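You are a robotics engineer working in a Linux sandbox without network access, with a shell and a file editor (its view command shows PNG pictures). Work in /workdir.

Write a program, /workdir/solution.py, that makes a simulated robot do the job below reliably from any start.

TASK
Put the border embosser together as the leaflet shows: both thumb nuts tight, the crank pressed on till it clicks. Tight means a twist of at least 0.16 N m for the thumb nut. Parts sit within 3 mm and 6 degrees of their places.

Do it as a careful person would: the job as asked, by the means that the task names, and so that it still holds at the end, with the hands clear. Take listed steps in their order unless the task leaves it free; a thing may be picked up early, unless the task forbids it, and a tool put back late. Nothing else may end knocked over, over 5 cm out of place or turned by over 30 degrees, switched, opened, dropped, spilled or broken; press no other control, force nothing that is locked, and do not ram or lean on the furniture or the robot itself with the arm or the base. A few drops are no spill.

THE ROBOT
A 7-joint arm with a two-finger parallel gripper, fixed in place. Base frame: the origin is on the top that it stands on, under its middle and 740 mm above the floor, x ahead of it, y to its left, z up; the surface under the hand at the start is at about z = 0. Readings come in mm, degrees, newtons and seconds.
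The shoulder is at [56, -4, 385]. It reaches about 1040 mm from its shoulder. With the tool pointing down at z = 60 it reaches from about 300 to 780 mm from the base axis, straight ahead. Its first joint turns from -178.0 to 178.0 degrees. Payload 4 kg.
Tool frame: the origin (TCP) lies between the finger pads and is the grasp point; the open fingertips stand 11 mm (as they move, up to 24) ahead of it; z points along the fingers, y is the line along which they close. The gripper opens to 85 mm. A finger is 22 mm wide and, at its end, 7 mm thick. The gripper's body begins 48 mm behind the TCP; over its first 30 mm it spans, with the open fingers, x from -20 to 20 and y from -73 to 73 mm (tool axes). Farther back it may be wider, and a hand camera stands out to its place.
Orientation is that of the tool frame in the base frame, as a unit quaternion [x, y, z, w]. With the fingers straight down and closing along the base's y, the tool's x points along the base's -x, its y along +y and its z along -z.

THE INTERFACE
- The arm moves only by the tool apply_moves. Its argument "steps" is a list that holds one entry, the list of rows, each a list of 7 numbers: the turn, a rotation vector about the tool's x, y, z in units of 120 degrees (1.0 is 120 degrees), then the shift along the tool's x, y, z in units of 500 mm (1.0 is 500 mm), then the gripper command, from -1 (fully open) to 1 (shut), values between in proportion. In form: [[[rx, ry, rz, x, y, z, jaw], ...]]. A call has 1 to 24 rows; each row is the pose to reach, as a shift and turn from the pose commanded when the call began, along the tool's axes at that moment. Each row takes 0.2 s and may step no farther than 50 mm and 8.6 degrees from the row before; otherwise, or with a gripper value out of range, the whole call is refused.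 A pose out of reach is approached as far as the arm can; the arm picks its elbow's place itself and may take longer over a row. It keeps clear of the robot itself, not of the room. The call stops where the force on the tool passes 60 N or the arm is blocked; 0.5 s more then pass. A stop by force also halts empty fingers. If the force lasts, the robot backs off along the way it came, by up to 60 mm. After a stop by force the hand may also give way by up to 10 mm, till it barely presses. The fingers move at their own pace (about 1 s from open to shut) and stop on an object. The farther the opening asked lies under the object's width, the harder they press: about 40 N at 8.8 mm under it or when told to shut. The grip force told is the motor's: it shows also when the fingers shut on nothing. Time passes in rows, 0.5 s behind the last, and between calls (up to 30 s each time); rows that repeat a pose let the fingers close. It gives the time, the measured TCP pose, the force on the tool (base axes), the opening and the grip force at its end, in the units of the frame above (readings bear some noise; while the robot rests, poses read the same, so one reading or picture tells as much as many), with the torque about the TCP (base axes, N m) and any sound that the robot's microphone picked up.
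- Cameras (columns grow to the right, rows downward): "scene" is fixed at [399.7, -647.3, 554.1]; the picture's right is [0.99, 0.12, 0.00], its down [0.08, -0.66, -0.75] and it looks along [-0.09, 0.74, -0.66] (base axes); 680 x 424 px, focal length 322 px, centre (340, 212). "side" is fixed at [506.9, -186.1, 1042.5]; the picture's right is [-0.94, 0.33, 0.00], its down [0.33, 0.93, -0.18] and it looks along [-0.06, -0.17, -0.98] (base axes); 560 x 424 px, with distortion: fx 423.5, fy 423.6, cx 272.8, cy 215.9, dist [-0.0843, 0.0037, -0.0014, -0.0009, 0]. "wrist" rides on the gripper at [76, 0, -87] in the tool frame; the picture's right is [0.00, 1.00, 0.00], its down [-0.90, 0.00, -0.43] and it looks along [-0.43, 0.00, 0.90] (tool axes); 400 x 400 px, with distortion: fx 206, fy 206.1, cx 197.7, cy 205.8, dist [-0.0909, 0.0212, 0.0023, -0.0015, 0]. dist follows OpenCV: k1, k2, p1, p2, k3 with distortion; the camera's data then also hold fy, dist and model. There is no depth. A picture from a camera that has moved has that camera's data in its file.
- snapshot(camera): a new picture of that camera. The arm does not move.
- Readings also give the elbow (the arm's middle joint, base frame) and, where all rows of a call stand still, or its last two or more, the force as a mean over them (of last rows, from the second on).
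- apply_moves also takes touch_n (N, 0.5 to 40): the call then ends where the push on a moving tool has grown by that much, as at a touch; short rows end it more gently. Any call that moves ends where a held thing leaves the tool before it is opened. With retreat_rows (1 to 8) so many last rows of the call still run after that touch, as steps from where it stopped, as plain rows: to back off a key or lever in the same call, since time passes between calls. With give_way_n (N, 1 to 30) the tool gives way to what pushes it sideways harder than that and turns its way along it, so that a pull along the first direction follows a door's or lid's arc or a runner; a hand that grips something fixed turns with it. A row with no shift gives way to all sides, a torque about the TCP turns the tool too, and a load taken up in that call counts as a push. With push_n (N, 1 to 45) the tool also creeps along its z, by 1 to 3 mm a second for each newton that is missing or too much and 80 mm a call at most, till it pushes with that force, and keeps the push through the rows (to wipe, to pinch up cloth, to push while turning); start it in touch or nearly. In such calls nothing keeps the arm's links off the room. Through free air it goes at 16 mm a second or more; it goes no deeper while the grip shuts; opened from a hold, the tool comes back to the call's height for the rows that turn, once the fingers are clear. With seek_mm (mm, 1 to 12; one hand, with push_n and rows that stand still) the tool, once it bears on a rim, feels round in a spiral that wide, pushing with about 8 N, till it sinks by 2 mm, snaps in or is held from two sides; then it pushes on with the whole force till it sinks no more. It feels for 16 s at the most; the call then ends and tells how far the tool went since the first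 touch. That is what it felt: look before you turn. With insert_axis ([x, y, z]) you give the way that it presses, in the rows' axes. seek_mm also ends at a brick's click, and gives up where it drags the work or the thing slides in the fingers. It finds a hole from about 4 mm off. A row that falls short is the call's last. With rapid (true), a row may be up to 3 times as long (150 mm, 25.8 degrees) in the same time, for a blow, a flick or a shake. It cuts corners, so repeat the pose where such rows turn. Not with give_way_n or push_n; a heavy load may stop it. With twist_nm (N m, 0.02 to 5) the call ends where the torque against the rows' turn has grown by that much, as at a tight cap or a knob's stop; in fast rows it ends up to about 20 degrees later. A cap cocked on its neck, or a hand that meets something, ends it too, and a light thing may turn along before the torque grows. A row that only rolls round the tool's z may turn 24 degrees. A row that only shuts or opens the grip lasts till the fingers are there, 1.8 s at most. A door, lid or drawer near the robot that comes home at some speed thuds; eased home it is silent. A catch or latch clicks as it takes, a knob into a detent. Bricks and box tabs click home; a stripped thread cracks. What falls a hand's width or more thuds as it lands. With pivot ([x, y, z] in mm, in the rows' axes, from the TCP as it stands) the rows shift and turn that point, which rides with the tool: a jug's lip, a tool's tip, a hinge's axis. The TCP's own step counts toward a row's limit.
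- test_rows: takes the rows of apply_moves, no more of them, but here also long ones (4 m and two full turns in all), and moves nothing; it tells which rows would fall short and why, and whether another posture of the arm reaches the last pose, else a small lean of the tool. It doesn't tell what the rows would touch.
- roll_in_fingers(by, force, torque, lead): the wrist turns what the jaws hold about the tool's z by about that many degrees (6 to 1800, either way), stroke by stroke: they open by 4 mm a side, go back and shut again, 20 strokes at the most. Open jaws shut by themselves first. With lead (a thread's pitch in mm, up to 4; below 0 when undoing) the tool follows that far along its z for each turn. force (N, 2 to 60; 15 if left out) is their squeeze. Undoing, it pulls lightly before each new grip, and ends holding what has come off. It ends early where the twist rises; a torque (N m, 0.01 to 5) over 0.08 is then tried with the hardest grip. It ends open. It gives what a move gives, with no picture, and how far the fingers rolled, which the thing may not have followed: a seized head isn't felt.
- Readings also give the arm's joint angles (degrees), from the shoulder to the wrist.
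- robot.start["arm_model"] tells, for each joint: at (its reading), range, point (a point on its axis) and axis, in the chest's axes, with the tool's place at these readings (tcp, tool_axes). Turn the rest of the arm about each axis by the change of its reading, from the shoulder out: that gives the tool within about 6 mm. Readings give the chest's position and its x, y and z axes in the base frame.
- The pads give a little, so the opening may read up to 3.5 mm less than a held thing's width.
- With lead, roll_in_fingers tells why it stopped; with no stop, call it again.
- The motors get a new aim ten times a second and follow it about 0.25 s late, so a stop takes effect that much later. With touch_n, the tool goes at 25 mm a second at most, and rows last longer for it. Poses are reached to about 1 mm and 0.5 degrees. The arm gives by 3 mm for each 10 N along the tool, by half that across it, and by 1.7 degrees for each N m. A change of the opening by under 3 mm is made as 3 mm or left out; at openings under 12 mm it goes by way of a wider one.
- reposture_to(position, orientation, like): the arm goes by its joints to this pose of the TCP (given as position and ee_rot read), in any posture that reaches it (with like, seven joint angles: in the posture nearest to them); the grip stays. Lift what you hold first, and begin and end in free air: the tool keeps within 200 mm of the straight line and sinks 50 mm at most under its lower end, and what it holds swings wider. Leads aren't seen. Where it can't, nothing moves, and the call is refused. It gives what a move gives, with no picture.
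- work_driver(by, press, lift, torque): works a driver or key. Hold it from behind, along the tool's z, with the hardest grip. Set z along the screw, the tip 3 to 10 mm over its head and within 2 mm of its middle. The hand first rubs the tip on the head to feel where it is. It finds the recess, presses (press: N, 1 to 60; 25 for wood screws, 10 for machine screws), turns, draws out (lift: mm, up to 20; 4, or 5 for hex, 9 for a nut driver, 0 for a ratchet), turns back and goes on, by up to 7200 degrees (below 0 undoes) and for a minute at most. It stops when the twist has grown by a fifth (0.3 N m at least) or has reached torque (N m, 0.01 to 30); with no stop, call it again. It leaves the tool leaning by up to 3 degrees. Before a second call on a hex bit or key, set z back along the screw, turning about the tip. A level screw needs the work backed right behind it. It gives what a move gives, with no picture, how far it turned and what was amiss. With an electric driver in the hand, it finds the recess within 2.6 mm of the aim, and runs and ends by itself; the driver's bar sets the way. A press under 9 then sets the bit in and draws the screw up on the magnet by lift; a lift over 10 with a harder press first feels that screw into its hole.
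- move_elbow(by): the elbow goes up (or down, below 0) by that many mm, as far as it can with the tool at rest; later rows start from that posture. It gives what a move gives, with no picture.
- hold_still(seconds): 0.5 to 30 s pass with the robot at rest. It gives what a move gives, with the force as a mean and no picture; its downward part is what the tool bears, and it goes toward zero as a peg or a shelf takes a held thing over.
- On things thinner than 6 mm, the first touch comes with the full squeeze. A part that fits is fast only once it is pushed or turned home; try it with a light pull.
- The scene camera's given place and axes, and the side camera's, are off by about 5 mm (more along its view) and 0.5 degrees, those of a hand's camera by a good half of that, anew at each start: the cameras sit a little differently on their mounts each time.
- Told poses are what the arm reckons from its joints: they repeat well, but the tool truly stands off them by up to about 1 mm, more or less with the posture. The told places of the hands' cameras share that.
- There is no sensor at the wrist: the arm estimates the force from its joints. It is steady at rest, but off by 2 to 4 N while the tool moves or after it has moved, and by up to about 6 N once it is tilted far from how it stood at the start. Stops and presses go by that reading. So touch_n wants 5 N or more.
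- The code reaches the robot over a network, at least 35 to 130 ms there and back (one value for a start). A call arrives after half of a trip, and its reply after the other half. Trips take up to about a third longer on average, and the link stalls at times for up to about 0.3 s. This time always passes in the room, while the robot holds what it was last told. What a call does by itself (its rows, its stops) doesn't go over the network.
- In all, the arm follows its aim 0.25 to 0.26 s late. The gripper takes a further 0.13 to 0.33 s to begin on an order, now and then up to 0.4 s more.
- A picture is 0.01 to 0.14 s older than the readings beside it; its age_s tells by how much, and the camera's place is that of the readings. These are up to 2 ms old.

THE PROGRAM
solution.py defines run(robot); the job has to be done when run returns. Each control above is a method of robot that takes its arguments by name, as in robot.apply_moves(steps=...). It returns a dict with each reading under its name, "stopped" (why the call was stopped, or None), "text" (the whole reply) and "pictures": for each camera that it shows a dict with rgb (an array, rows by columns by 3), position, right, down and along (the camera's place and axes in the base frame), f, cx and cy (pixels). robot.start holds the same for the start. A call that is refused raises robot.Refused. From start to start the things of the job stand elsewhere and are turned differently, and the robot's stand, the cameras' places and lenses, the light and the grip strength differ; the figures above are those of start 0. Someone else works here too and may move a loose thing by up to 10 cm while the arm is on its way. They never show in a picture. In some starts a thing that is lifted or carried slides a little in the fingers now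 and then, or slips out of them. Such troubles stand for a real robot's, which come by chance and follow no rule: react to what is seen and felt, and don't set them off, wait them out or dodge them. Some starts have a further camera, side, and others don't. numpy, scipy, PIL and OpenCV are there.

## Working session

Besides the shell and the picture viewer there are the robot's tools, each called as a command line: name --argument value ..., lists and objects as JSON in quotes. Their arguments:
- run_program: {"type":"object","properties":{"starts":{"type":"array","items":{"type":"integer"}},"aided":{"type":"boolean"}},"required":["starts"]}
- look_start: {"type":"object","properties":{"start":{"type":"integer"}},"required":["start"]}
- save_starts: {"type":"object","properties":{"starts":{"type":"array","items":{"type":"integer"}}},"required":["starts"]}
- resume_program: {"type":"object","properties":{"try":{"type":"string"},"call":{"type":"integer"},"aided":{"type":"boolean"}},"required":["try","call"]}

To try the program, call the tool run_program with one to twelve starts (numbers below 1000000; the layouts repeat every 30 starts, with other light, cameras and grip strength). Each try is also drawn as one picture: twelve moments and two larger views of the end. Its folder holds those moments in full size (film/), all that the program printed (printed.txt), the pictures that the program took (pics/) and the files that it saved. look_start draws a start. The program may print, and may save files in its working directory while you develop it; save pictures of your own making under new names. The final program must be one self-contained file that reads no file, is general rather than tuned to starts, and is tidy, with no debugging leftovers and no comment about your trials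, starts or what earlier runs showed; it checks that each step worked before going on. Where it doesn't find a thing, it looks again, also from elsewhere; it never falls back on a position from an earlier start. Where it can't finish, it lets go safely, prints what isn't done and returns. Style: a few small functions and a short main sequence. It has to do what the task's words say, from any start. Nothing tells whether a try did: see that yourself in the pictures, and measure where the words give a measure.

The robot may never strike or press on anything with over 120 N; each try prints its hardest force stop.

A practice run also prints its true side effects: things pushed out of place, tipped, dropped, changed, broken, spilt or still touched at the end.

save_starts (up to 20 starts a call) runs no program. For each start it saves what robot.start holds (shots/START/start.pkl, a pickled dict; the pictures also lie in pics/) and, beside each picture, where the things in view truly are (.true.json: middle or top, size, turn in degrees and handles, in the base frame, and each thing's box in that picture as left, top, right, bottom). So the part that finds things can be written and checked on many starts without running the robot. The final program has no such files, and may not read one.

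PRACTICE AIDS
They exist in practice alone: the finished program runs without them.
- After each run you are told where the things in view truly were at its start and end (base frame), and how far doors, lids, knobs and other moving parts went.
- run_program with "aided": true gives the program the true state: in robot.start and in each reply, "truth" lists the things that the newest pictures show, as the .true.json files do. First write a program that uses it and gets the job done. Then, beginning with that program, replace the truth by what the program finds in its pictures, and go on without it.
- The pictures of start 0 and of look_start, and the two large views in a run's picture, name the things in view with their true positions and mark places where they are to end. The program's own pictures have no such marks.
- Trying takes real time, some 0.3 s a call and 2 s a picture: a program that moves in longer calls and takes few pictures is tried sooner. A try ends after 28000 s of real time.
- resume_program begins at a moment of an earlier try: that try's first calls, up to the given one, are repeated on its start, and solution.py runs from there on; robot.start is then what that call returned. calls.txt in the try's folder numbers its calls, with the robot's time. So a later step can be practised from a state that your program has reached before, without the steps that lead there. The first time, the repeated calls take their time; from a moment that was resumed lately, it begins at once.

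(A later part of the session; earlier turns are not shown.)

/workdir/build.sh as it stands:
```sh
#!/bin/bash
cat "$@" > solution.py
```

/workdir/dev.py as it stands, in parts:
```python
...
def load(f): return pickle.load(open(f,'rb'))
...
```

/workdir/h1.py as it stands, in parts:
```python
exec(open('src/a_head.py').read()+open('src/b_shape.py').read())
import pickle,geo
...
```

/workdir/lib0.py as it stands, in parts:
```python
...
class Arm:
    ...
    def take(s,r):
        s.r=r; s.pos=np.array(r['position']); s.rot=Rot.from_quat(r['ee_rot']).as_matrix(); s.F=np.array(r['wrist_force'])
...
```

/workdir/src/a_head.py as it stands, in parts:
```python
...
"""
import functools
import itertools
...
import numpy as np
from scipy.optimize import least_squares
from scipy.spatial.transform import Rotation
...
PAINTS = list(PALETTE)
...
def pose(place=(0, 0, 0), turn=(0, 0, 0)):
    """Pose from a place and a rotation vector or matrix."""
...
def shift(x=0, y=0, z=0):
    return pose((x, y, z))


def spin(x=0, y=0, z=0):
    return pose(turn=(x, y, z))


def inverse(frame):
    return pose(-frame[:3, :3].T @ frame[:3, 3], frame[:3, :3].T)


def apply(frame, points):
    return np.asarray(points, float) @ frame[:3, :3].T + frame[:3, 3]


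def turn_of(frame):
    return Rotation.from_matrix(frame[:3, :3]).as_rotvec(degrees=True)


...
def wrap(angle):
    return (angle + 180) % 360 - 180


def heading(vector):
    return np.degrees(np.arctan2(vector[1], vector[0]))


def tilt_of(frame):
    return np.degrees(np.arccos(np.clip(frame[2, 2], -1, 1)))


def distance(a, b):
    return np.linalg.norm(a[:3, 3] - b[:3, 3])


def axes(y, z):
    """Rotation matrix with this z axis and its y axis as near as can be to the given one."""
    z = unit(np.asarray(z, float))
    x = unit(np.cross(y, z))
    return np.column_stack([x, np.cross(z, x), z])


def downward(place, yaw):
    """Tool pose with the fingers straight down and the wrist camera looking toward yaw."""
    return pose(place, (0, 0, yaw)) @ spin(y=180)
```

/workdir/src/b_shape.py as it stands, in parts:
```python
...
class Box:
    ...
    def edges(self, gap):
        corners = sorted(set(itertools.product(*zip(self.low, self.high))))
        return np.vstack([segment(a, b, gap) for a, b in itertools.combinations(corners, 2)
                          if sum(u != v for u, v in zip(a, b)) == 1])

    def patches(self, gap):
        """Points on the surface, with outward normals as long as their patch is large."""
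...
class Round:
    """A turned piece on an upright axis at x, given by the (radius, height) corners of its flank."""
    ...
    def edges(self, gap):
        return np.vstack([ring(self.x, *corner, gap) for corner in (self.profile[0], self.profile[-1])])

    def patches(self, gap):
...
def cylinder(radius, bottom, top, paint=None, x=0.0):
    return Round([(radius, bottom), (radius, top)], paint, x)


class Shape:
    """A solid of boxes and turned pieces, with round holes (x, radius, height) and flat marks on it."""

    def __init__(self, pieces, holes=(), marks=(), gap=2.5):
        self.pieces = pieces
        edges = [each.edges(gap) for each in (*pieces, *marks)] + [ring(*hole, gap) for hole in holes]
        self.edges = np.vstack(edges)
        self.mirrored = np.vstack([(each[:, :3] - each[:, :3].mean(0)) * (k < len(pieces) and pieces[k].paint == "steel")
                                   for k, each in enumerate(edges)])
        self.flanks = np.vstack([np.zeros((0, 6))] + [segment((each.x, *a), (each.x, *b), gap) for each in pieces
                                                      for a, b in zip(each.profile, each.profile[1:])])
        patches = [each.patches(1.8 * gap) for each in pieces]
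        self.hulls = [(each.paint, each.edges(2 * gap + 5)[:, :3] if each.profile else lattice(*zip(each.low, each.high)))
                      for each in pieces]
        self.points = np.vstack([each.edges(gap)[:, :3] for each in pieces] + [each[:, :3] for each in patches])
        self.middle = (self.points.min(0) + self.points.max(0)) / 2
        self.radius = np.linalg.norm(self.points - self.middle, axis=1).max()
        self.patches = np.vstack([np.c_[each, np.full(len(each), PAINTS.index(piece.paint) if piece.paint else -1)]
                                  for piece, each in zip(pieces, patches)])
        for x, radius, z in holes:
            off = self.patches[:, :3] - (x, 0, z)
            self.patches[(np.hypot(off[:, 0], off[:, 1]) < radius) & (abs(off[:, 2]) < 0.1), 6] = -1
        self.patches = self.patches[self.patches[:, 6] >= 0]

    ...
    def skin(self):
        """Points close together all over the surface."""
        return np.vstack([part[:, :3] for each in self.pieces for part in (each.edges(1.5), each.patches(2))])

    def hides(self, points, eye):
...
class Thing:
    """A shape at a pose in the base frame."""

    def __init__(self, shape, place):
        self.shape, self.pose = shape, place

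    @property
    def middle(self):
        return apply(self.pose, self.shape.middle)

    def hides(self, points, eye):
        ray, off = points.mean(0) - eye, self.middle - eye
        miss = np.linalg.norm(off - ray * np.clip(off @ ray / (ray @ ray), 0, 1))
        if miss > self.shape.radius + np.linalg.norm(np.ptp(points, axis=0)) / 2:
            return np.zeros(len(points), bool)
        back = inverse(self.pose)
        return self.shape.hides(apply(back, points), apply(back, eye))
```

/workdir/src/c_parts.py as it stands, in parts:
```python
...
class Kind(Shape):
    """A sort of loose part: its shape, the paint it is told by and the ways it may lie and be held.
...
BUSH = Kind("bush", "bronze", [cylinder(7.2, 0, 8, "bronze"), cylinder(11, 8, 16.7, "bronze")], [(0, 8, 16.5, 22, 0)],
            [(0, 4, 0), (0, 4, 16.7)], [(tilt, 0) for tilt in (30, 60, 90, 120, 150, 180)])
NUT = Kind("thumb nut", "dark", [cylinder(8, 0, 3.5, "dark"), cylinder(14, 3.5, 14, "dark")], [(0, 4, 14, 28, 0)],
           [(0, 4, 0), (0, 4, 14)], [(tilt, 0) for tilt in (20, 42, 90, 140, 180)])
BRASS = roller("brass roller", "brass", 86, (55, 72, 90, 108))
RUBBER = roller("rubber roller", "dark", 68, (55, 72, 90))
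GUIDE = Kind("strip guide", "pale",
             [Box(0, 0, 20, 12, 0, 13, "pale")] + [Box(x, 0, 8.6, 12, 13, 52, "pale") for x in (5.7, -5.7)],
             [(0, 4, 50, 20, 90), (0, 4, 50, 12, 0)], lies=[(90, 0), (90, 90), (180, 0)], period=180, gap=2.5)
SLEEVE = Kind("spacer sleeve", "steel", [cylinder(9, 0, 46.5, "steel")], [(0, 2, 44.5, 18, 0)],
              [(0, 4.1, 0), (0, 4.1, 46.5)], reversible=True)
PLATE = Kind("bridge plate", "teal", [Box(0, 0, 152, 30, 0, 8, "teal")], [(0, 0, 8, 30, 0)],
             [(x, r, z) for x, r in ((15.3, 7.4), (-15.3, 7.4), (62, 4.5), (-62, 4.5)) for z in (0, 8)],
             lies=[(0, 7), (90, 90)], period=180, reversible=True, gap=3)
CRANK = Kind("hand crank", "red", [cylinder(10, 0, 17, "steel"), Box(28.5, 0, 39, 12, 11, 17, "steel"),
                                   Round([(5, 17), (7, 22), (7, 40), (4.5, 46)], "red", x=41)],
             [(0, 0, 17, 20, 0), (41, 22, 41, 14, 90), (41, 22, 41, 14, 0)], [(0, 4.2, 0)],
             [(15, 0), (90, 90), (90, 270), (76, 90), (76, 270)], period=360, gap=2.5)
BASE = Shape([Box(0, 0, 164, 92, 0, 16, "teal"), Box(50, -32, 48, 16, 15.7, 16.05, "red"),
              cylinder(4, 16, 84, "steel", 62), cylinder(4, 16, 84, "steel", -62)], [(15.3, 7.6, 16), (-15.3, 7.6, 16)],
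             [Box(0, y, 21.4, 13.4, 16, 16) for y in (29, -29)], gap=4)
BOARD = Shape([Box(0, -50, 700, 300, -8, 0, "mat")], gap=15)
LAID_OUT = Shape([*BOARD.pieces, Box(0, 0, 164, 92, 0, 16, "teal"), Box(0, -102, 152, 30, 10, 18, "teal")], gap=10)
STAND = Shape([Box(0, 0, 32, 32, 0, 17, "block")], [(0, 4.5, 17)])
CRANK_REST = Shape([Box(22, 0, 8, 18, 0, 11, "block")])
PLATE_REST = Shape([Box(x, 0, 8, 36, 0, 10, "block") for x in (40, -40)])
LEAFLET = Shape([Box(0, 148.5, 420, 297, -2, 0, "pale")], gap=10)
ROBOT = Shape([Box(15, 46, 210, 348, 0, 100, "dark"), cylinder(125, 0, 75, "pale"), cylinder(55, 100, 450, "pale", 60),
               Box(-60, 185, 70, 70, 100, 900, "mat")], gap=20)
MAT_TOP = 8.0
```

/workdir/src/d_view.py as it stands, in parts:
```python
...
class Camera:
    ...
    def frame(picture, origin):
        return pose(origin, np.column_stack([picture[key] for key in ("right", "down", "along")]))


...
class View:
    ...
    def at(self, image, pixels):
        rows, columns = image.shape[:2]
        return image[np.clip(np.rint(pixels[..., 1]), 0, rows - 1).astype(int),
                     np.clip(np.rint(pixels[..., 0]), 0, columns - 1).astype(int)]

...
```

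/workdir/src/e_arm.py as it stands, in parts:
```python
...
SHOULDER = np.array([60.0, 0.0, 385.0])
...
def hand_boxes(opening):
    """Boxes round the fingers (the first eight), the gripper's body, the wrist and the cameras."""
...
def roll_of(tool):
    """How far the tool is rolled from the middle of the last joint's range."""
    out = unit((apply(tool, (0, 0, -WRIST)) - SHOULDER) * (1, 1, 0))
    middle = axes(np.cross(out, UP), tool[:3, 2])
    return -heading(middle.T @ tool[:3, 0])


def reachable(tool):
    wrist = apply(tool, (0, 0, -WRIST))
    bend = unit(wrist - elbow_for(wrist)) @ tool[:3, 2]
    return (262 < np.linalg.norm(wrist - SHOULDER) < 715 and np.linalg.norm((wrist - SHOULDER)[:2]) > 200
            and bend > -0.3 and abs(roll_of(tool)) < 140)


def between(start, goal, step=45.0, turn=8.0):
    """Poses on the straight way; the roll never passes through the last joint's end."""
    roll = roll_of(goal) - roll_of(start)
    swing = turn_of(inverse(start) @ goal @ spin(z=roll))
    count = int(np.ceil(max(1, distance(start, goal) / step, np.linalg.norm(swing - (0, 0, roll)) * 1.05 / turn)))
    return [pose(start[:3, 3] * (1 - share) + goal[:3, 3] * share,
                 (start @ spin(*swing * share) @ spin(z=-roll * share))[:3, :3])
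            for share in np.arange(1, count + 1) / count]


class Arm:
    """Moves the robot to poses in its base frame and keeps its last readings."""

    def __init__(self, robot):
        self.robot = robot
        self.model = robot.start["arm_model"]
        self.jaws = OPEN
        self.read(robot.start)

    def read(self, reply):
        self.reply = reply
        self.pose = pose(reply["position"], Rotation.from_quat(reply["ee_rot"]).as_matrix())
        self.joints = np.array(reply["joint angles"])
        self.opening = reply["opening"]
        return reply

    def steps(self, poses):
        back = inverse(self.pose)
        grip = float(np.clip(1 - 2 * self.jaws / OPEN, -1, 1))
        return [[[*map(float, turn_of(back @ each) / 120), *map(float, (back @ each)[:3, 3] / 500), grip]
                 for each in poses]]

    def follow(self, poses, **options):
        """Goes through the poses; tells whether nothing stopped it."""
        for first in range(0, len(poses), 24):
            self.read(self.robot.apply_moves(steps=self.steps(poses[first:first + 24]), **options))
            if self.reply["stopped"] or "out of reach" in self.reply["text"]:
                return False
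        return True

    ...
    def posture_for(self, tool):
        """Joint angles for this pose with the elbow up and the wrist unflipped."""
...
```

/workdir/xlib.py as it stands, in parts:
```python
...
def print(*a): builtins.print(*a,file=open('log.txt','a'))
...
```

View /workdir/v/a.png

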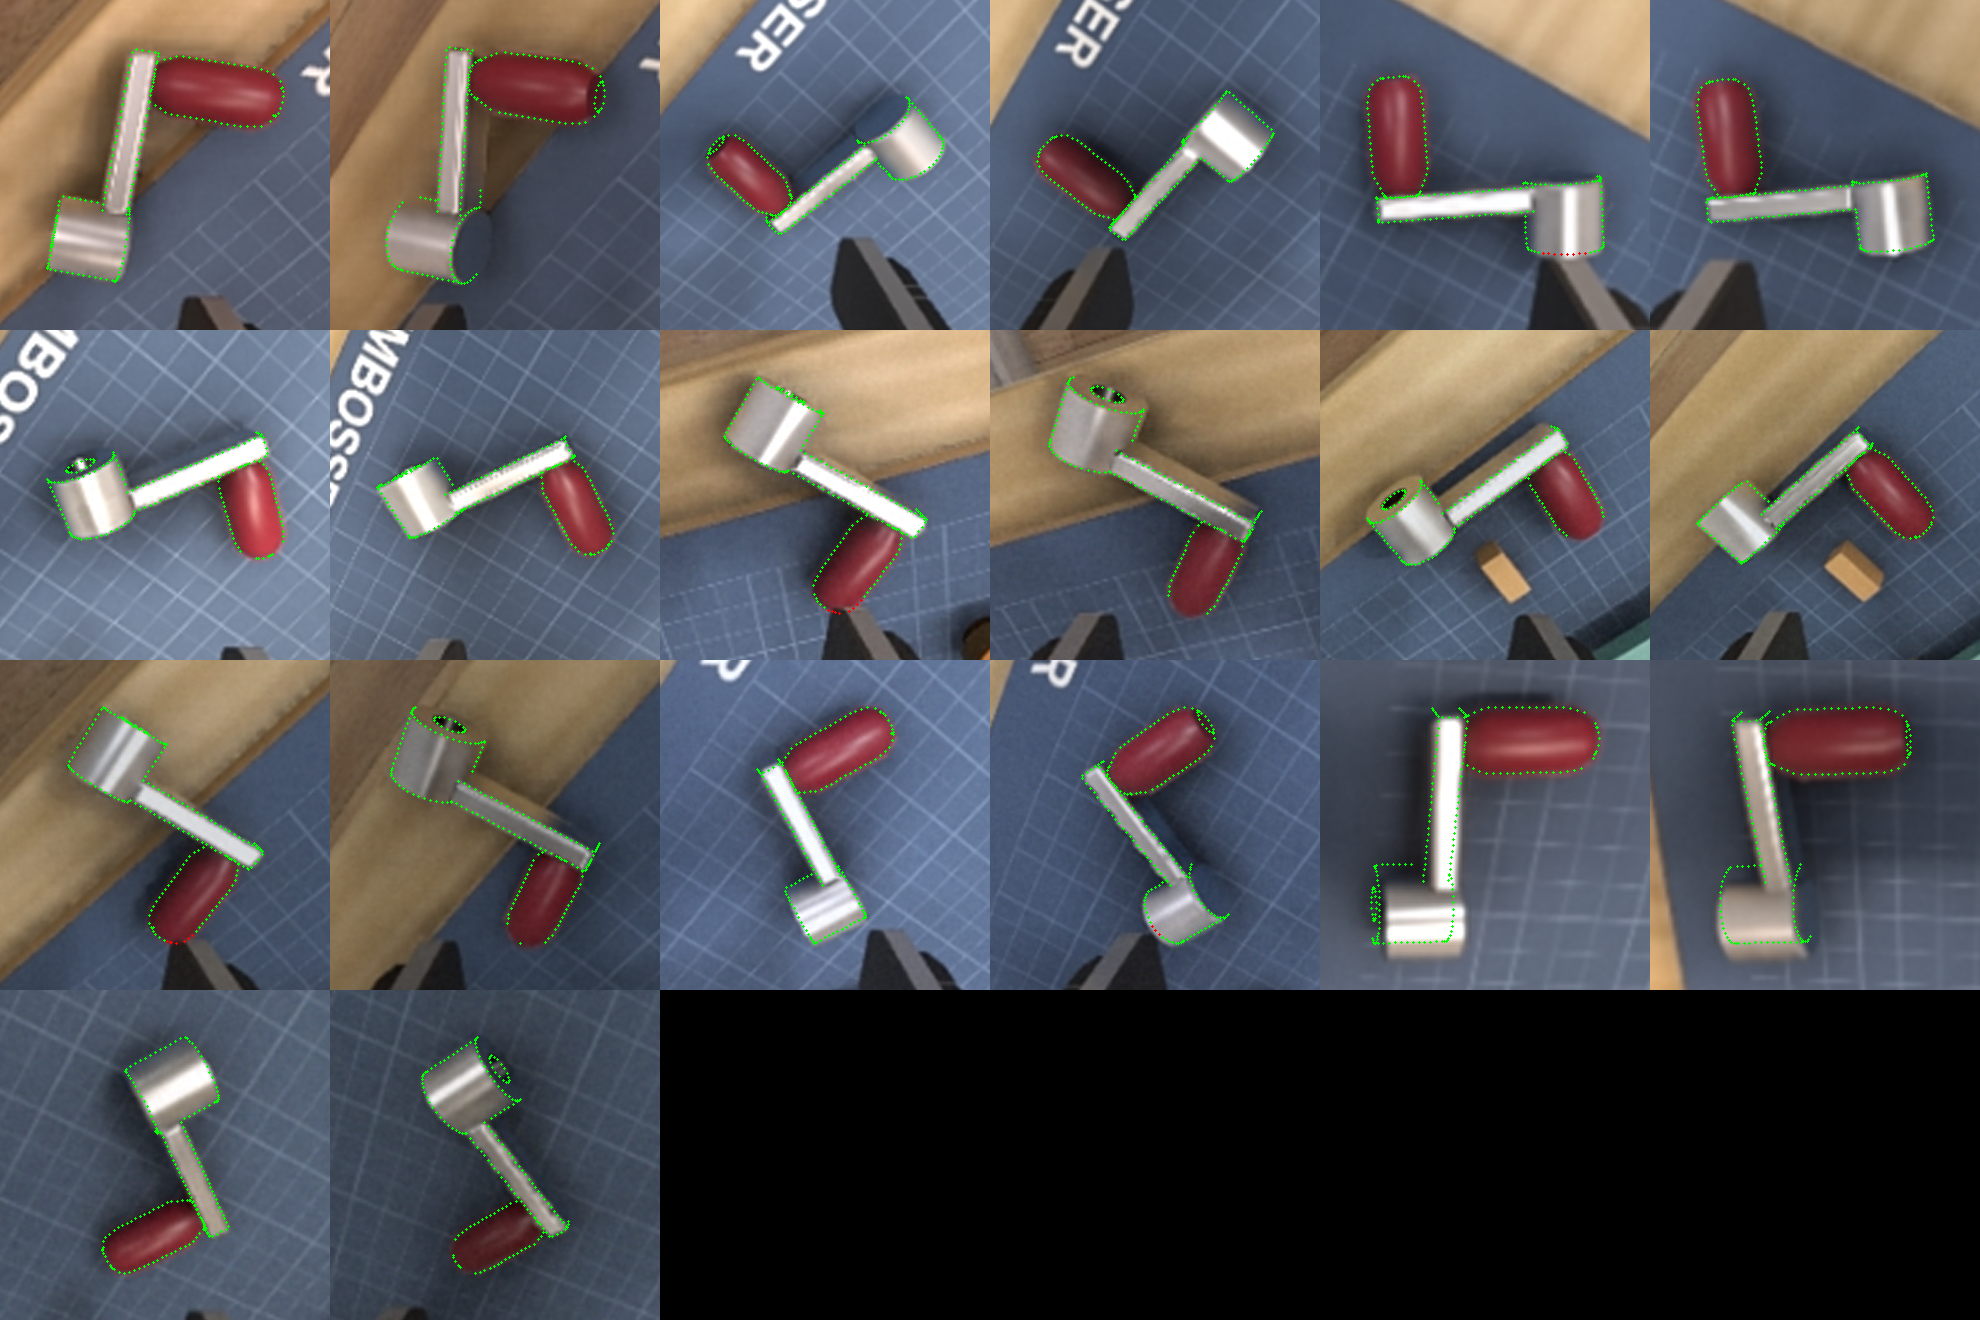

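```bash
cd /workdir && python3 -c "
import json,glob,collections
S=collections.defaultdict(set)
for s in range(30):
    for f in glob.glob(f'shots/{s}/pics/*.true.json'):
        for t in json.load(open(f))['things']: S[t['name'],tuple(t['size'])].add(s)
for k in sorted(S): print(k,len(S[k]),sorted(S[k])[:8])
import pickle
for f in glob.glob('runs/009_start6/near*.tru'): print(f,pickle.load(open(f,'rb')))
"; cat runs/009_start6/log.txt | head -30
```

```text
('border embosser board', (700.0, 300.0, 25.0)) 16 [0, 4, 5, 6, 9, 10, 12, 14]
('border embosser leaflet', (420.0, 193.0, 265.0)) 11 [1, 2, 3, 7, 8, 11, 13, 15]
('brass pattern roller', (30.0, 30.0, 86.0)) 30 [0, 1, 2, 3, 4, 5, 6, 7]
('bridge plate', (152.0, 30.0, 8.0)) 30 [0, 1, 2, 3, 4, 5, 6, 7]
('bronze bush', (22.0, 22.0, 17.0)) 30 [0, 1, 2, 3, 4, 5, 6, 7]
('embosser base', (164.0, 92.0, 84.0)) 24 [0, 1, 2, 3, 4, 5, 6, 7]
('hand crank', (58.0, 20.0, 46.0)) 30 [0, 1, 2, 3, 4, 5, 6, 7]
('rubber roller', (30.0, 30.0, 68.0)) 30 [0, 1, 2, 3, 4, 5, 6, 7]
('spacer sleeve', (18.0, 18.0, 46.0)) 30 [0, 1, 2, 3, 4, 5, 6, 7]
('strip guide', (20.0, 12.0, 52.0)) 30 [0, 1, 2, 3, 4, 5, 6, 7]
('thumb nut', (28.0, 28.0, 14.0)) 30 [0, 1, 2, 3, 4, 5, 6, 7]
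runs/009_start6/near2.tru {'name': 'brass pattern roller', 'centre': [517.0, -148.0, 51.0], 'size': [30.0, 30.0, 86.0], 'yaw': 155.0, 'tilt': 0, 'foot_top_z': [8.0, 94.0]}
runs/009_start6/near5.tru {'name': 'spacer sleeve', 'centre': [668.0, -145.0, 31.0], 'size': [18.0, 18.0, 46.0], 'yaw': 135.0, 'tilt': 0, 'foot_top_z': [8.0, 55.0]}
runs/009_start6/near1.tru {'name': 'bronze bush', 'centre': [386.0, 98.0, 16.0], 'size': [22.0, 22.0, 17.0], 'yaw': 97.0, 'tilt': 0, 'foot_top_z': [8.0, 25.0]}
runs/009_start6/near7.tru {'name': 'hand crank', 'centre': [334.0, 308.0, 17.0], 'size': [58.0, 20.0, 46.0], 'yaw': 51.0, 'tilt': 90, 'foot_top_z': [5.0, 29.0]}
runs/009_start6/near3.tru {'name': 'rubber roller', 'centre': [325.0, 77.0, 43.0], 'size': [30.0, 30.0, 68.0], 'yaw': -84.0, 'tilt': 1, 'foot_top_z': [9.0, 77.0]}
runs/009_start6/near4.tru {'name': 'strip guide', 'centre': [615.0, -205.0, 34.0], 'size': [20.0, 12.0, 52.0], 'yaw': 115.0, 'tilt': 0, 'foot_top_z': [8.0, 60.0]}
runs/009_start6/near6.tru {'name': 'thumb nut', 'centre': [532.0, 190.0, 15.0], 'size': [28.0, 28.0, 14.0], 'yaw': -143.0, 'tilt': 0, 'foot_top_z': [8.0, 22.0]}
runs/009_start6/near0.tru {'name': 'bronze bush', 'centre': [519.0, 245.0, 10.0], 'size': [22.0, 22.0, 17.0], 'yaw': 155.0, 'tilt': 59, 'foot_top_z': [-8.0, 27.0]}
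TEST hi0 {'stopped': None, 'text': 'every row is in reach', 'every row is in reach': ''}
  repose 52 4.9 80.0 [-1.  0. -1. -0.  0. -0. -0.]
hi0 t 7.9 pos [611.4, -143.9, 309.8] J [-15  40  -1  67   1  73  59] F [-0.7, -0.2, -2.8] None []
   settle [ 0.   0.1 -0.1]
hi1 t 11.0 pos [461.8, 3.3, 310.3] J [ -3  18  -4 103   1  58  44] F [1.4, -1.6, -1.6] None []
   settle [0.2 0.1 0.3]
hi2 t 14.7 pos [314.9, 151.3, 310.5] J [ 18   6 -14 120   2  55  13] F [0.3, -0.6, -0.6] None []
   settle [-0.1  0.  -0.1]
cal0 t 21.6 pos [480.1, 21.3, 125.1] J [ 11  40  11 112 -15  30 -87] F [1.2, 0.7, -1.5] None []
   settle [ 0.2  0.1 -0.1]
cal1 t 26.4 pos [481.0, 21.7, 125.4] J [ -2  37  -6 123  24   9 -24] F [-1.0, -0.2, -0.9] None []
   settle [ 0.  -0.1 -0.1]
cal2 t 31.1 pos [480.6, 21.6, 125.5] J [-24  48 -42 110  49  41  56] F [0.3, 0.9, -1.0] None []
   settle [-0.3  0.3  0. ]
lo0 t 34.9 pos [306.8, 159.3, 149.4] J [ 15  30 -23 134  34  22 -22] F [-1.6, -1.0, -2.8] None []
   settle [ 0.3 -0.2 -0.1]
lo1 t 37.6 pos [391.6, 245.3, 150.1] J [ 18  39 -26 111  29  36 -18] F [0.9, -0.4, -2.2] None []
   settle [ 0.3 -0.8  0.4]
lo2 t 42.4 pos [703.5, -64.6, 148.1] J [-17  64 -30  55  29  68  36] F [0.7, 0.0, -3.0] None []
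   settle [0.1 0.  0.1]
lo3 t 45.1 pos [617.5, -151.7, 149.9] J [-32  56 -32  75  31  58  40] F [0.2, -1.2, -1.5] None []
   settle [ 1.1 -0.1  0.4]
near0_0 t 50.4 pos [481.2, 273.7, 53.9] J [ 22  56 -19  94  28  34 -28] F [0.0, 1.2, -0.1] None []
   settle [-0.1  0.2  0. ]
near0_1 t 53.7 pos [521.1, 197.0, 55.0] J [ 11  56 -19  95  29  35 -19] F [0.6, -0.7, -2.0] None []
   settle [0.1 0.1 0.1]
near1_0 t 57.8 pos [354.5, 134.7, 116.2] J [ 14  36 -13 130  28  16 -36] F [-1.2, 2.6, -0.2] None []
   settle [0.  0.1 0.1]
near1_1 t 60.2 pos [380.0, 48.5, 116.2] J [ -4  37 -16 129  31  18 -22] F [-0.1, 1.8, -0.5] None []
   settle [-0.2 -0.4  0.1]
```

```bash
cd /workdir
python3 - <<'EOF'
p='src/c_parts.py'; s=open(p).read()
a=s.index('CRANK = Kind'); b=s.index('BASE = Shape')
s=s[:a]+'''CRANK = Kind("hand crank", "red",
             [cylinder(9.7, 0, 17.2, "steel"), Box(28, 0, 39.5, 10.5, 10.5, 16.5, "steel"),
              Round([(4.8, 16.5), (7, 22), (7, 41), (6, 44.5), (3, 46.3)], "red", x=41)],
             [(0, 0, 17, 20, 0), (0, 0, 17, 20, 180), *((41, 22, 41, 14, turn) for turn in range(0, 360, 90))],
             [(0, 4, 0)], [(15, 0), (90, 86), (90, 274), (76, 80), (76, 280), (90, 97), (90, 263)], period=360, gap=2.5)
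STOCK = {PLATE: 1, BRASS: 1, RUBBER: 1, CRANK: 1, GUIDE: 2, NUT: 2, BUSH: 4, SLEEVE: 2}

'''+s[b:]
a=s.index('STAND = Shape'); b=s.index('LEAFLET = Shape')
s=s[:a]+'''BLOCKS = Shape([Box(170, 30, 32, 32, 0, 17, "block"), Box(-170, 30, 32, 32, 0, 17, "block"),
                Box(40, -102, 8, 36, 0, 10, "block"), Box(-40, -102, 8, 36, 0, 10, "block"),
                Box(22, -163, 8, 18, 0, 11, "block")])
'''+s[b:]
s=s.replace('''ROBOT = Shape(''','''LEAFLET_ROOM = Shape([Box(0, 200, 640, 160, 0, 270)], gap=40)
BACK_WALL = Shape([Box(0, 400, 900, 20, 0, 330)], gap=40)
ROBOT = Shape(''')
s=s.replace('''MAT_TOP = 8.0
''','''MAT_TOP = 8.0

Seat = collections.namedtuple("Seat", "kind place depth aside", defaults=(0, 0))
SEATS = [  # the leaflet's order: where each part sits on the base, how deep it slides, how far aside it comes down
    Seat(BUSH, shift(-15.3, 0, 8), 8), Seat(BUSH, shift(15.3, 0, 8), 8),
    Seat(RUBBER, shift(-15.3, 0, 8.4), 16.5), Seat(BRASS, shift(15.3, 0, 8.4), 16.5, 3),
    Seat(GUIDE, shift(0, 29, 8), 8), Seat(GUIDE, shift(0, -29, 8), 8),
    Seat(SLEEVE, shift(-62, 0, 16), 68), Seat(SLEEVE, shift(62, 0, 16), 68),
    Seat(PLATE, shift(0, 0, 62.5), 32),
    Seat(BUSH, shift(-15.3, 0, 62.5), 14), Seat(BUSH, shift(15.3, 0, 62.5), 32),
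    Seat(NUT, shift(-62, 0, 78.7), 5.3), Seat(NUT, shift(62, 0, 78.7), 5.3),
    Seat(CRANK, shift(15.3, 0, 79.3), 15)]
HOLDERS = [Seat(kind, shift(x, 30, 0.5), 16.5) for kind in (BRASS, RUBBER) for x in (170, -170)]
HOLDERS.append(Seat(CRANK, shift(-4, -163, 0)))
NUT_HOME, PITCH = 70.5, 1.25
''')
open(p,'w').write(s)
p='src/a_head.py'; s=open(p).read()
s=s.replace("import functools","import collections\nimport functools")
open(p,'w').write(s)
p='src/b_shape.py'; s=open(p).read()
s=s.replace('''        self.patches = np.vstack([np.c_[each, np.full(len(each), PAINTS.index(piece.paint) if piece.paint else -1)]''','''        self.patches = np.vstack([np.c_[each, np.full(len(each), PAINTS.index(piece.paint) if piece.paint else -1)]''')
s=s.replace('''        return np.vstack([part[:, :3] for each in self.pieces for part in (each.edges(1.5), each.patches(2))])
''','''        return np.vstack([surface(each, 1.8) for each in self.pieces]).astype(np.float32)
''')
s=s.replace('''class Shape:
''','''def surface(piece, gap):
    return np.vstack([piece.edges(gap)[:, :3], piece.patches(gap)[:, :3]])


class Shape:
''')
s=s.replace('''    """A shape at a pose in the base frame."""

    def __init__(self, shape, place):
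        self.shape, self.pose = shape, place
''','''    """A shape at a pose in the base frame, with the share of it that the pictures bore out."""

    def __init__(self, shape, place, share=1.0):
        self.shape, self.pose, self.share = shape, place, share
''')
open(p,'w').write(s)
EOF
python3 -c "import numpy,cv2,scipy,sys;print(numpy.__version__,cv2.__version__,scipy.__version__,sys.version)"
```

```text
2.3.5 4.12.0 1.16.1 3.13.15 (main, Aug  5 2026, 12:25:43) [GCC 15.3.0]
```

```bash
cd /workdir && mkdir -p old/src2 && cp src/*.py old/src2/ && rm src/f_world.py && cat > src/f_room.py <<'EOF'
# ---------------------------------------------------------------- room to move

@functools.cache
def hand_points(opening):
    """Points all over the hand, in tool axes."""
    boxes = [Box(*(low + high)[:2] / 2, *(high - low)[:2], low[2], high[2]) for low, high in hand_boxes(opening)]
    return np.vstack([surface(box, gap) for box, gap in zip(boxes, (3, 5, 8, 8) * 2 + (10,) * 6)])


class Relief:
    """The height of the things round a point, each grown sideways by a margin."""

    def __init__(self, things, centre, margin, cell=1.0, count=640):
        self.corner, self.cell, self.count = np.asarray(centre)[:2] - cell * count / 2, cell, count
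        heights = np.zeros(count * count, np.float32)
        for each in things:
            if np.linalg.norm((each.middle - centre)[:2]) < each.shape.radius + cell * count / 2:
                points = apply(each.pose, each.shape.skin)
                np.maximum.at(heights, self.cells(points[:, 0], points[:, 1]), points[:, 2].astype(np.float32))
        heights = heights.reshape(count, count)
        heights[[0, -1]] = heights[:, [0, -1]] = 0
        size = 2 * max(1, round(margin / cell)) + 1
        self.heights = cv2.dilate(heights, cv2.getStructuringElement(cv2.MORPH_ELLIPSE, (size, size)))

    def cells(self, x, y):
        row, column = (np.clip((value - low) / self.cell, 0, self.count - 1).astype(int)
                       for value, low in zip((x, y), self.corner))
        return row * self.count + column

    def under(self, points):
        return self.heights.take(self.cells(points[..., 0], points[..., 1]))

    def clearance(self, points):
        """The least height of the points above the relief; they run along the last axis but one."""
        return (points[..., 2] - self.under(points)).min(-1)


def bearing(place):
    return heading(place[:3, 3] - SHOULDER)


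def about_shoulder(angle):
    return shift(*SHOULDER) @ spin(z=angle) @ shift(*-SHOULDER)


def way_over(relief, start, goal, load, lowest):
    """Poses that swing round the shoulder from above the start to above the goal.

    They keep the load's points clear of the relief and no lower than lowest, and rise and sink only once.
    """
    first, last = bearing(start), bearing(goal)
    ends = about_shoulder(-first) @ start, about_shoulder(-last) @ goal
    count = int(max(len(between(*ends, 20, 6)), abs(last - first) / 2, 2))
    way = [about_shoulder(first + share * (last - first)) @ part_way(*ends, share) for share in np.linspace(0, 1, count + 1)]
    points = np.array([apply(each, load) for each in way])
    lifts = np.maximum(12 - relief.clearance(points), lowest - points[..., 2].min(1))
    needs = np.array([each[2, 3] for each in way]) + lifts
    ramp = needs - lifts
    needs = np.maximum(maximum_filter1d(needs, 5), ramp)
    heights = np.minimum(np.maximum.accumulate(needs), np.maximum.accumulate(needs[::-1])[::-1])
    return [shift(z=height - each[2, 3]) @ each for each, height in zip(way, heights)]


EOF
python3 - <<'EOF'
p='/workdir/src/e_arm.py'; s=open(p).read()
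a=s.index('def between'); b=s.index('class Arm')
s=s[:a]+'''def part_way(start, goal, share):
    """A pose on the straight way; the roll never passes through the last joint's end."""
    roll = roll_of(goal) - roll_of(start)
    swing = turn_of(inverse(start) @ goal @ spin(z=roll))
    return pose(start[:3, 3] * (1 - share) + goal[:3, 3] * share,
                (start @ spin(*swing * share) @ spin(z=-roll * share))[:3, :3])


def between(start, goal, step=45.0, turn=8.0):
    """Poses on the straight way to the goal, no farther apart than step and turn."""
    angle = 11 * np.linalg.norm(turn_of(inverse(start) @ part_way(start, goal, 0.1)))
    count = int(np.ceil(max(1, distance(start, goal) / step, angle / turn)))
    return [part_way(start, goal, k / count) for k in range(1, count + 1)]


def thinned(poses, step, turn=8.0):
    """Rows along a chain of poses, each as long as step and turn allow."""
    fine = [each for a, b in zip(poses, poses[1:]) for each in between(a, b, step / 4, turn / 4)]
    rows = [poses[0]]
    for this, following in zip(fine, fine[1:]):
        if distance(rows[-1], following) > step or np.linalg.norm(turn_of(inverse(rows[-1]) @ following)) > turn:
            rows.append(this)
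    return rows[1:] + [poses[-1]]


'''+s[b:]
open(p,'w').write(s)
p='/workdir/src/a_head.py'; s=open(p).read()
s=s.replace("from scipy.optimize","from scipy.ndimage import maximum_filter1d\nfrom scipy.optimize")
open(p,'w').write(s)
EOF
cat > t5.py <<'EOF'
import pickle,builtins
np.set_printoptions(precision=0,suppress=True,linewidth=200)
def print(*a): builtins.print(*a,file=open('log.txt','a'))
def run(robot):
    a=Arm(robot); pl=[t for t in robot.start['truth'] if t['name']=='bridge plate'][0]
    B=pose([*pl['centre'][:2],8],[0,0,pl['yaw']])@shift(y=102)
    R=Relief([Thing(s,B) for s in (LEAFLET_ROOM,BACK_WALL)]+[Thing(ROBOT,np.eye(4))],(300,0,0),15,4,500)
    rng=np.random.default_rng(int(abs(B[0,3]*7+B[1,3]))); D=[]
    def go(T,tag):
        way=way_over(R,a.pose,T,hand_points(85),110); rows=between(a.pose,way[0])+thinned(way,45)+[way[-1]]*2
        sub=[rows[int(k)] for k in np.linspace(0,len(rows)-1,min(24,len(rows)))]
        txt=robot.test_rows(steps=a.steps(sub))['text']; ok='every row' in txt; J0=a.joints; t0=a.reply['time_s']
        res=a.follow(rows) if ok else None
        print(tag,'rows',len(rows),'dt %.1f'%(a.reply['time_s']-t0),'test',ok,'res',res,'r %.0f tilt %.0f out %.0f roll %.0f'%(np.hypot(*(T[:2,3]-SHOULDER[:2])),180-tilt_of(T),wrap(heading(T[:3,2])-bearing(T)),roll_of(T)),'wayreach',all(reachable(w) for w in way),'J',a.joints,'canon',a.posture_for(way[-1]),'elbow z',a.reply['elbow'][2],'' if ok else txt[:420])
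        D.append((way[-1],J0,a.joints,ok,res))
        if res==False: print('   ',a.reply['text'][-300:])
        return ok
    home=downward(apply(B,(0,-60,140)),bearing(B)+180); n=0
    while n<22:
        c=apply(B,(rng.uniform(-340,340),rng.uniform(-190,0),30))
        T=pose(c,(spin(z=rng.uniform(0,360))@spin(y=180+rng.choice([-40,-30,35,45,52])))[:3,:3])
        if not(reachable(T) and reachable(shift(z=110)@T)) or R.clearance(apply(T,hand_points(85)))<0: continue
        n+=1; go(T,'tilted')
        if n%2==0:
            go(home,'  home')
            if abs(a.joints[2])>12:
                t0=a.reply['time_s']; p=a.pose; a.read(robot.move_elbow(by=150)); print('     elbow ->',a.joints,a.reply['elbow'][2],'dt %.1f'%(a.reply['time_s']-t0),distance(p,a.pose).round(1),a.reply['stopped'],a.reply['text'].split('\n')[-1])
    pickle.dump(D,open('D.pk','wb'))
EOF
./build.sh src/[a-f]_*.py t5.py
```

```text
(no output)
```

run_program --starts '[2,27]' --aided true

```text
start 2: the program ran to its end; ended at 124 s after 67 calls; force stops 0; side effects: none; picture: runs/016_start2/film.png
truly, at the start (base frame, mm): bronze bush middle [267.0, 369.0, 16.0], turned -68.0 degrees; bronze bush middle [307.0, 385.0, 16.0], turned 100.0 degrees; bronze bush middle [544.0, 332.0, 16.0], turned -166.0 degrees; bronze bush middle [393.0, 372.0, 16.0], turned -93.0 degrees; brass pattern roller middle [660.0, 72.0, 43.0], turned -59.0 degrees; rubber roller middle [452.0, 145.0, 42.0], turned 77.0 degrees; strip guide middle [680.0, 190.0, 34.0], turned 160.0 degrees; spacer sleeve middle [675.0, 270.0, 31.0], turned 180.0 degrees; strip guide middle [170.0, 190.0, 34.0], turned -160.0 degrees; spacer sleeve middle [175.0, 270.0, 31.0], turned 180.0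 degrees; bridge plate middle [425.0, 332.0, 22.0], turned 180.0 degrees; thumb nut middle [741.0, 141.0, 15.0], turned -52.0 degrees; thumb nut middle [311.0, 241.0, 15.0], turned -127.0 degrees; hand crank middle [542.0, 438.0, 13.0], turned -75.0 degrees; border embosser leaflet middle [373.0, -44.0, 133.0], turned 180.0 degrees; embosser base middle [425.0, 230.0, 50.0], turned 180.0 degrees
truly, at the end (base frame, mm): bronze bush middle [267.0, 369.0, 16.0], turned -68.0 degrees; bronze bush middle [307.0, 385.0, 16.0], turned 100.0 degrees; bronze bush middle [544.0, 332.0, 16.0], turned -166.0 degrees; bronze bush middle [393.0, 372.0, 16.0], turned -93.0 degrees; brass pattern roller middle [660.0, 72.0, 43.0], turned -59.0 degrees; rubber roller middle [452.0, 145.0, 42.0], turned 77.0 degrees; strip guide middle [680.0, 190.0, 34.0], turned 160.0 degrees; spacer sleeve middle [675.0, 270.0, 31.0], turned 180.0 degrees; strip guide middle [170.0, 190.0, 34.0], turned -160.0 degrees; spacer sleeve middle [175.0, 270.0, 31.0], turned 180.0 degrees; bridge plate middle [425.0, 332.0, 22.0], turned 180.0 degrees; thumb nut middle [741.0, 141.0, 15.0], turned -52.0 degrees; thumb nut middle [311.0, 241.0, 15.0], turned -127.0 degrees; hand crank middle [542.0, 438.0, 13.0], turned -75.0 degrees; embosser base middle [425.0, 230.0, 50.0], turned 180.0 degrees; border embosser board middle [425.0, 280.0, 13.0], turned 180.0 degrees

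start 27: the program ran to its end; ended at 129 s after 72 calls; force stops 0; side effects: none; picture: runs/016_start27/film.png
truly, at the start (base frame, mm): bronze bush middle [224.0, 202.0, 16.0], turned 160.0 degrees; bronze bush middle [664.0, 106.0, 16.0], turned 54.0 degrees; bronze bush middle [537.0, -72.0, 16.0], turned 102.0 degrees; bronze bush middle [483.0, -50.0, 16.0], turned 165.0 degrees; brass pattern roller middle [402.0, 203.0, 51.0], turned -29.0 degrees; rubber roller middle [668.0, 212.0, 42.0], turned -25.0 degrees; strip guide middle [270.0, 160.0, 34.0], turned -20.0 degrees; spacer sleeve middle [275.0, 80.0, 31.0], turned 0.0 degrees; strip guide middle [780.0, 160.0, 34.0], turned 20.0 degrees; spacer sleeve middle [775.0, 80.0, 31.0], turned 0.0 degrees; bridge plate middle [525.0, 18.0, 22.0], turned 0.0 degrees; thumb nut middle [605.0, -56.0, 15.0], turned 141.0 degrees; thumb nut middle [768.0, -76.0, 15.0], turned -45.0 degrees; hand crank middle [393.0, 0.0, 17.0], turned -129.0 degrees; border embosser board middle [525.0, 70.0, 13.0], turned 0.0 degrees
truly, at the end (base frame, mm): bronze bush middle [224.0, 202.0, 16.0], turned 160.0 degrees; bronze bush middle [664.0, 106.0, 16.0], turned 54.0 degrees; bronze bush middle [537.0, -72.0, 16.0], turned 102.0 degrees; bronze bush middle [483.0, -50.0, 16.0], turned 165.0 degrees; brass pattern roller middle [402.0, 203.0, 51.0], turned -29.0 degrees; rubber roller middle [668.0, 212.0, 42.0], turned -25.0 degrees; strip guide middle [270.0, 160.0, 34.0], turned -20.0 degrees; spacer sleeve middle [275.0, 80.0, 31.0], turned 0.0 degrees; strip guide middle [780.0, 160.0, 34.0], turned 20.0 degrees; spacer sleeve middle [775.0, 80.0, 31.0], turned 0.0 degrees; bridge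 plate middle [525.0, 18.0, 22.0], turned 0.0 degrees; thumb nut middle [605.0, -56.0, 15.0], turned 141.0 degrees; thumb nut middle [768.0, -76.0, 15.0], turned -45.0 degrees; hand crank middle [393.0, 0.0, 17.0], turned -129.0 degrees; embosser base middle [525.0, 120.0, 50.0], turned 0.0 degrees; border embosser board middle [525.0, 70.0, 13.0], turned 0.0 degrees
```

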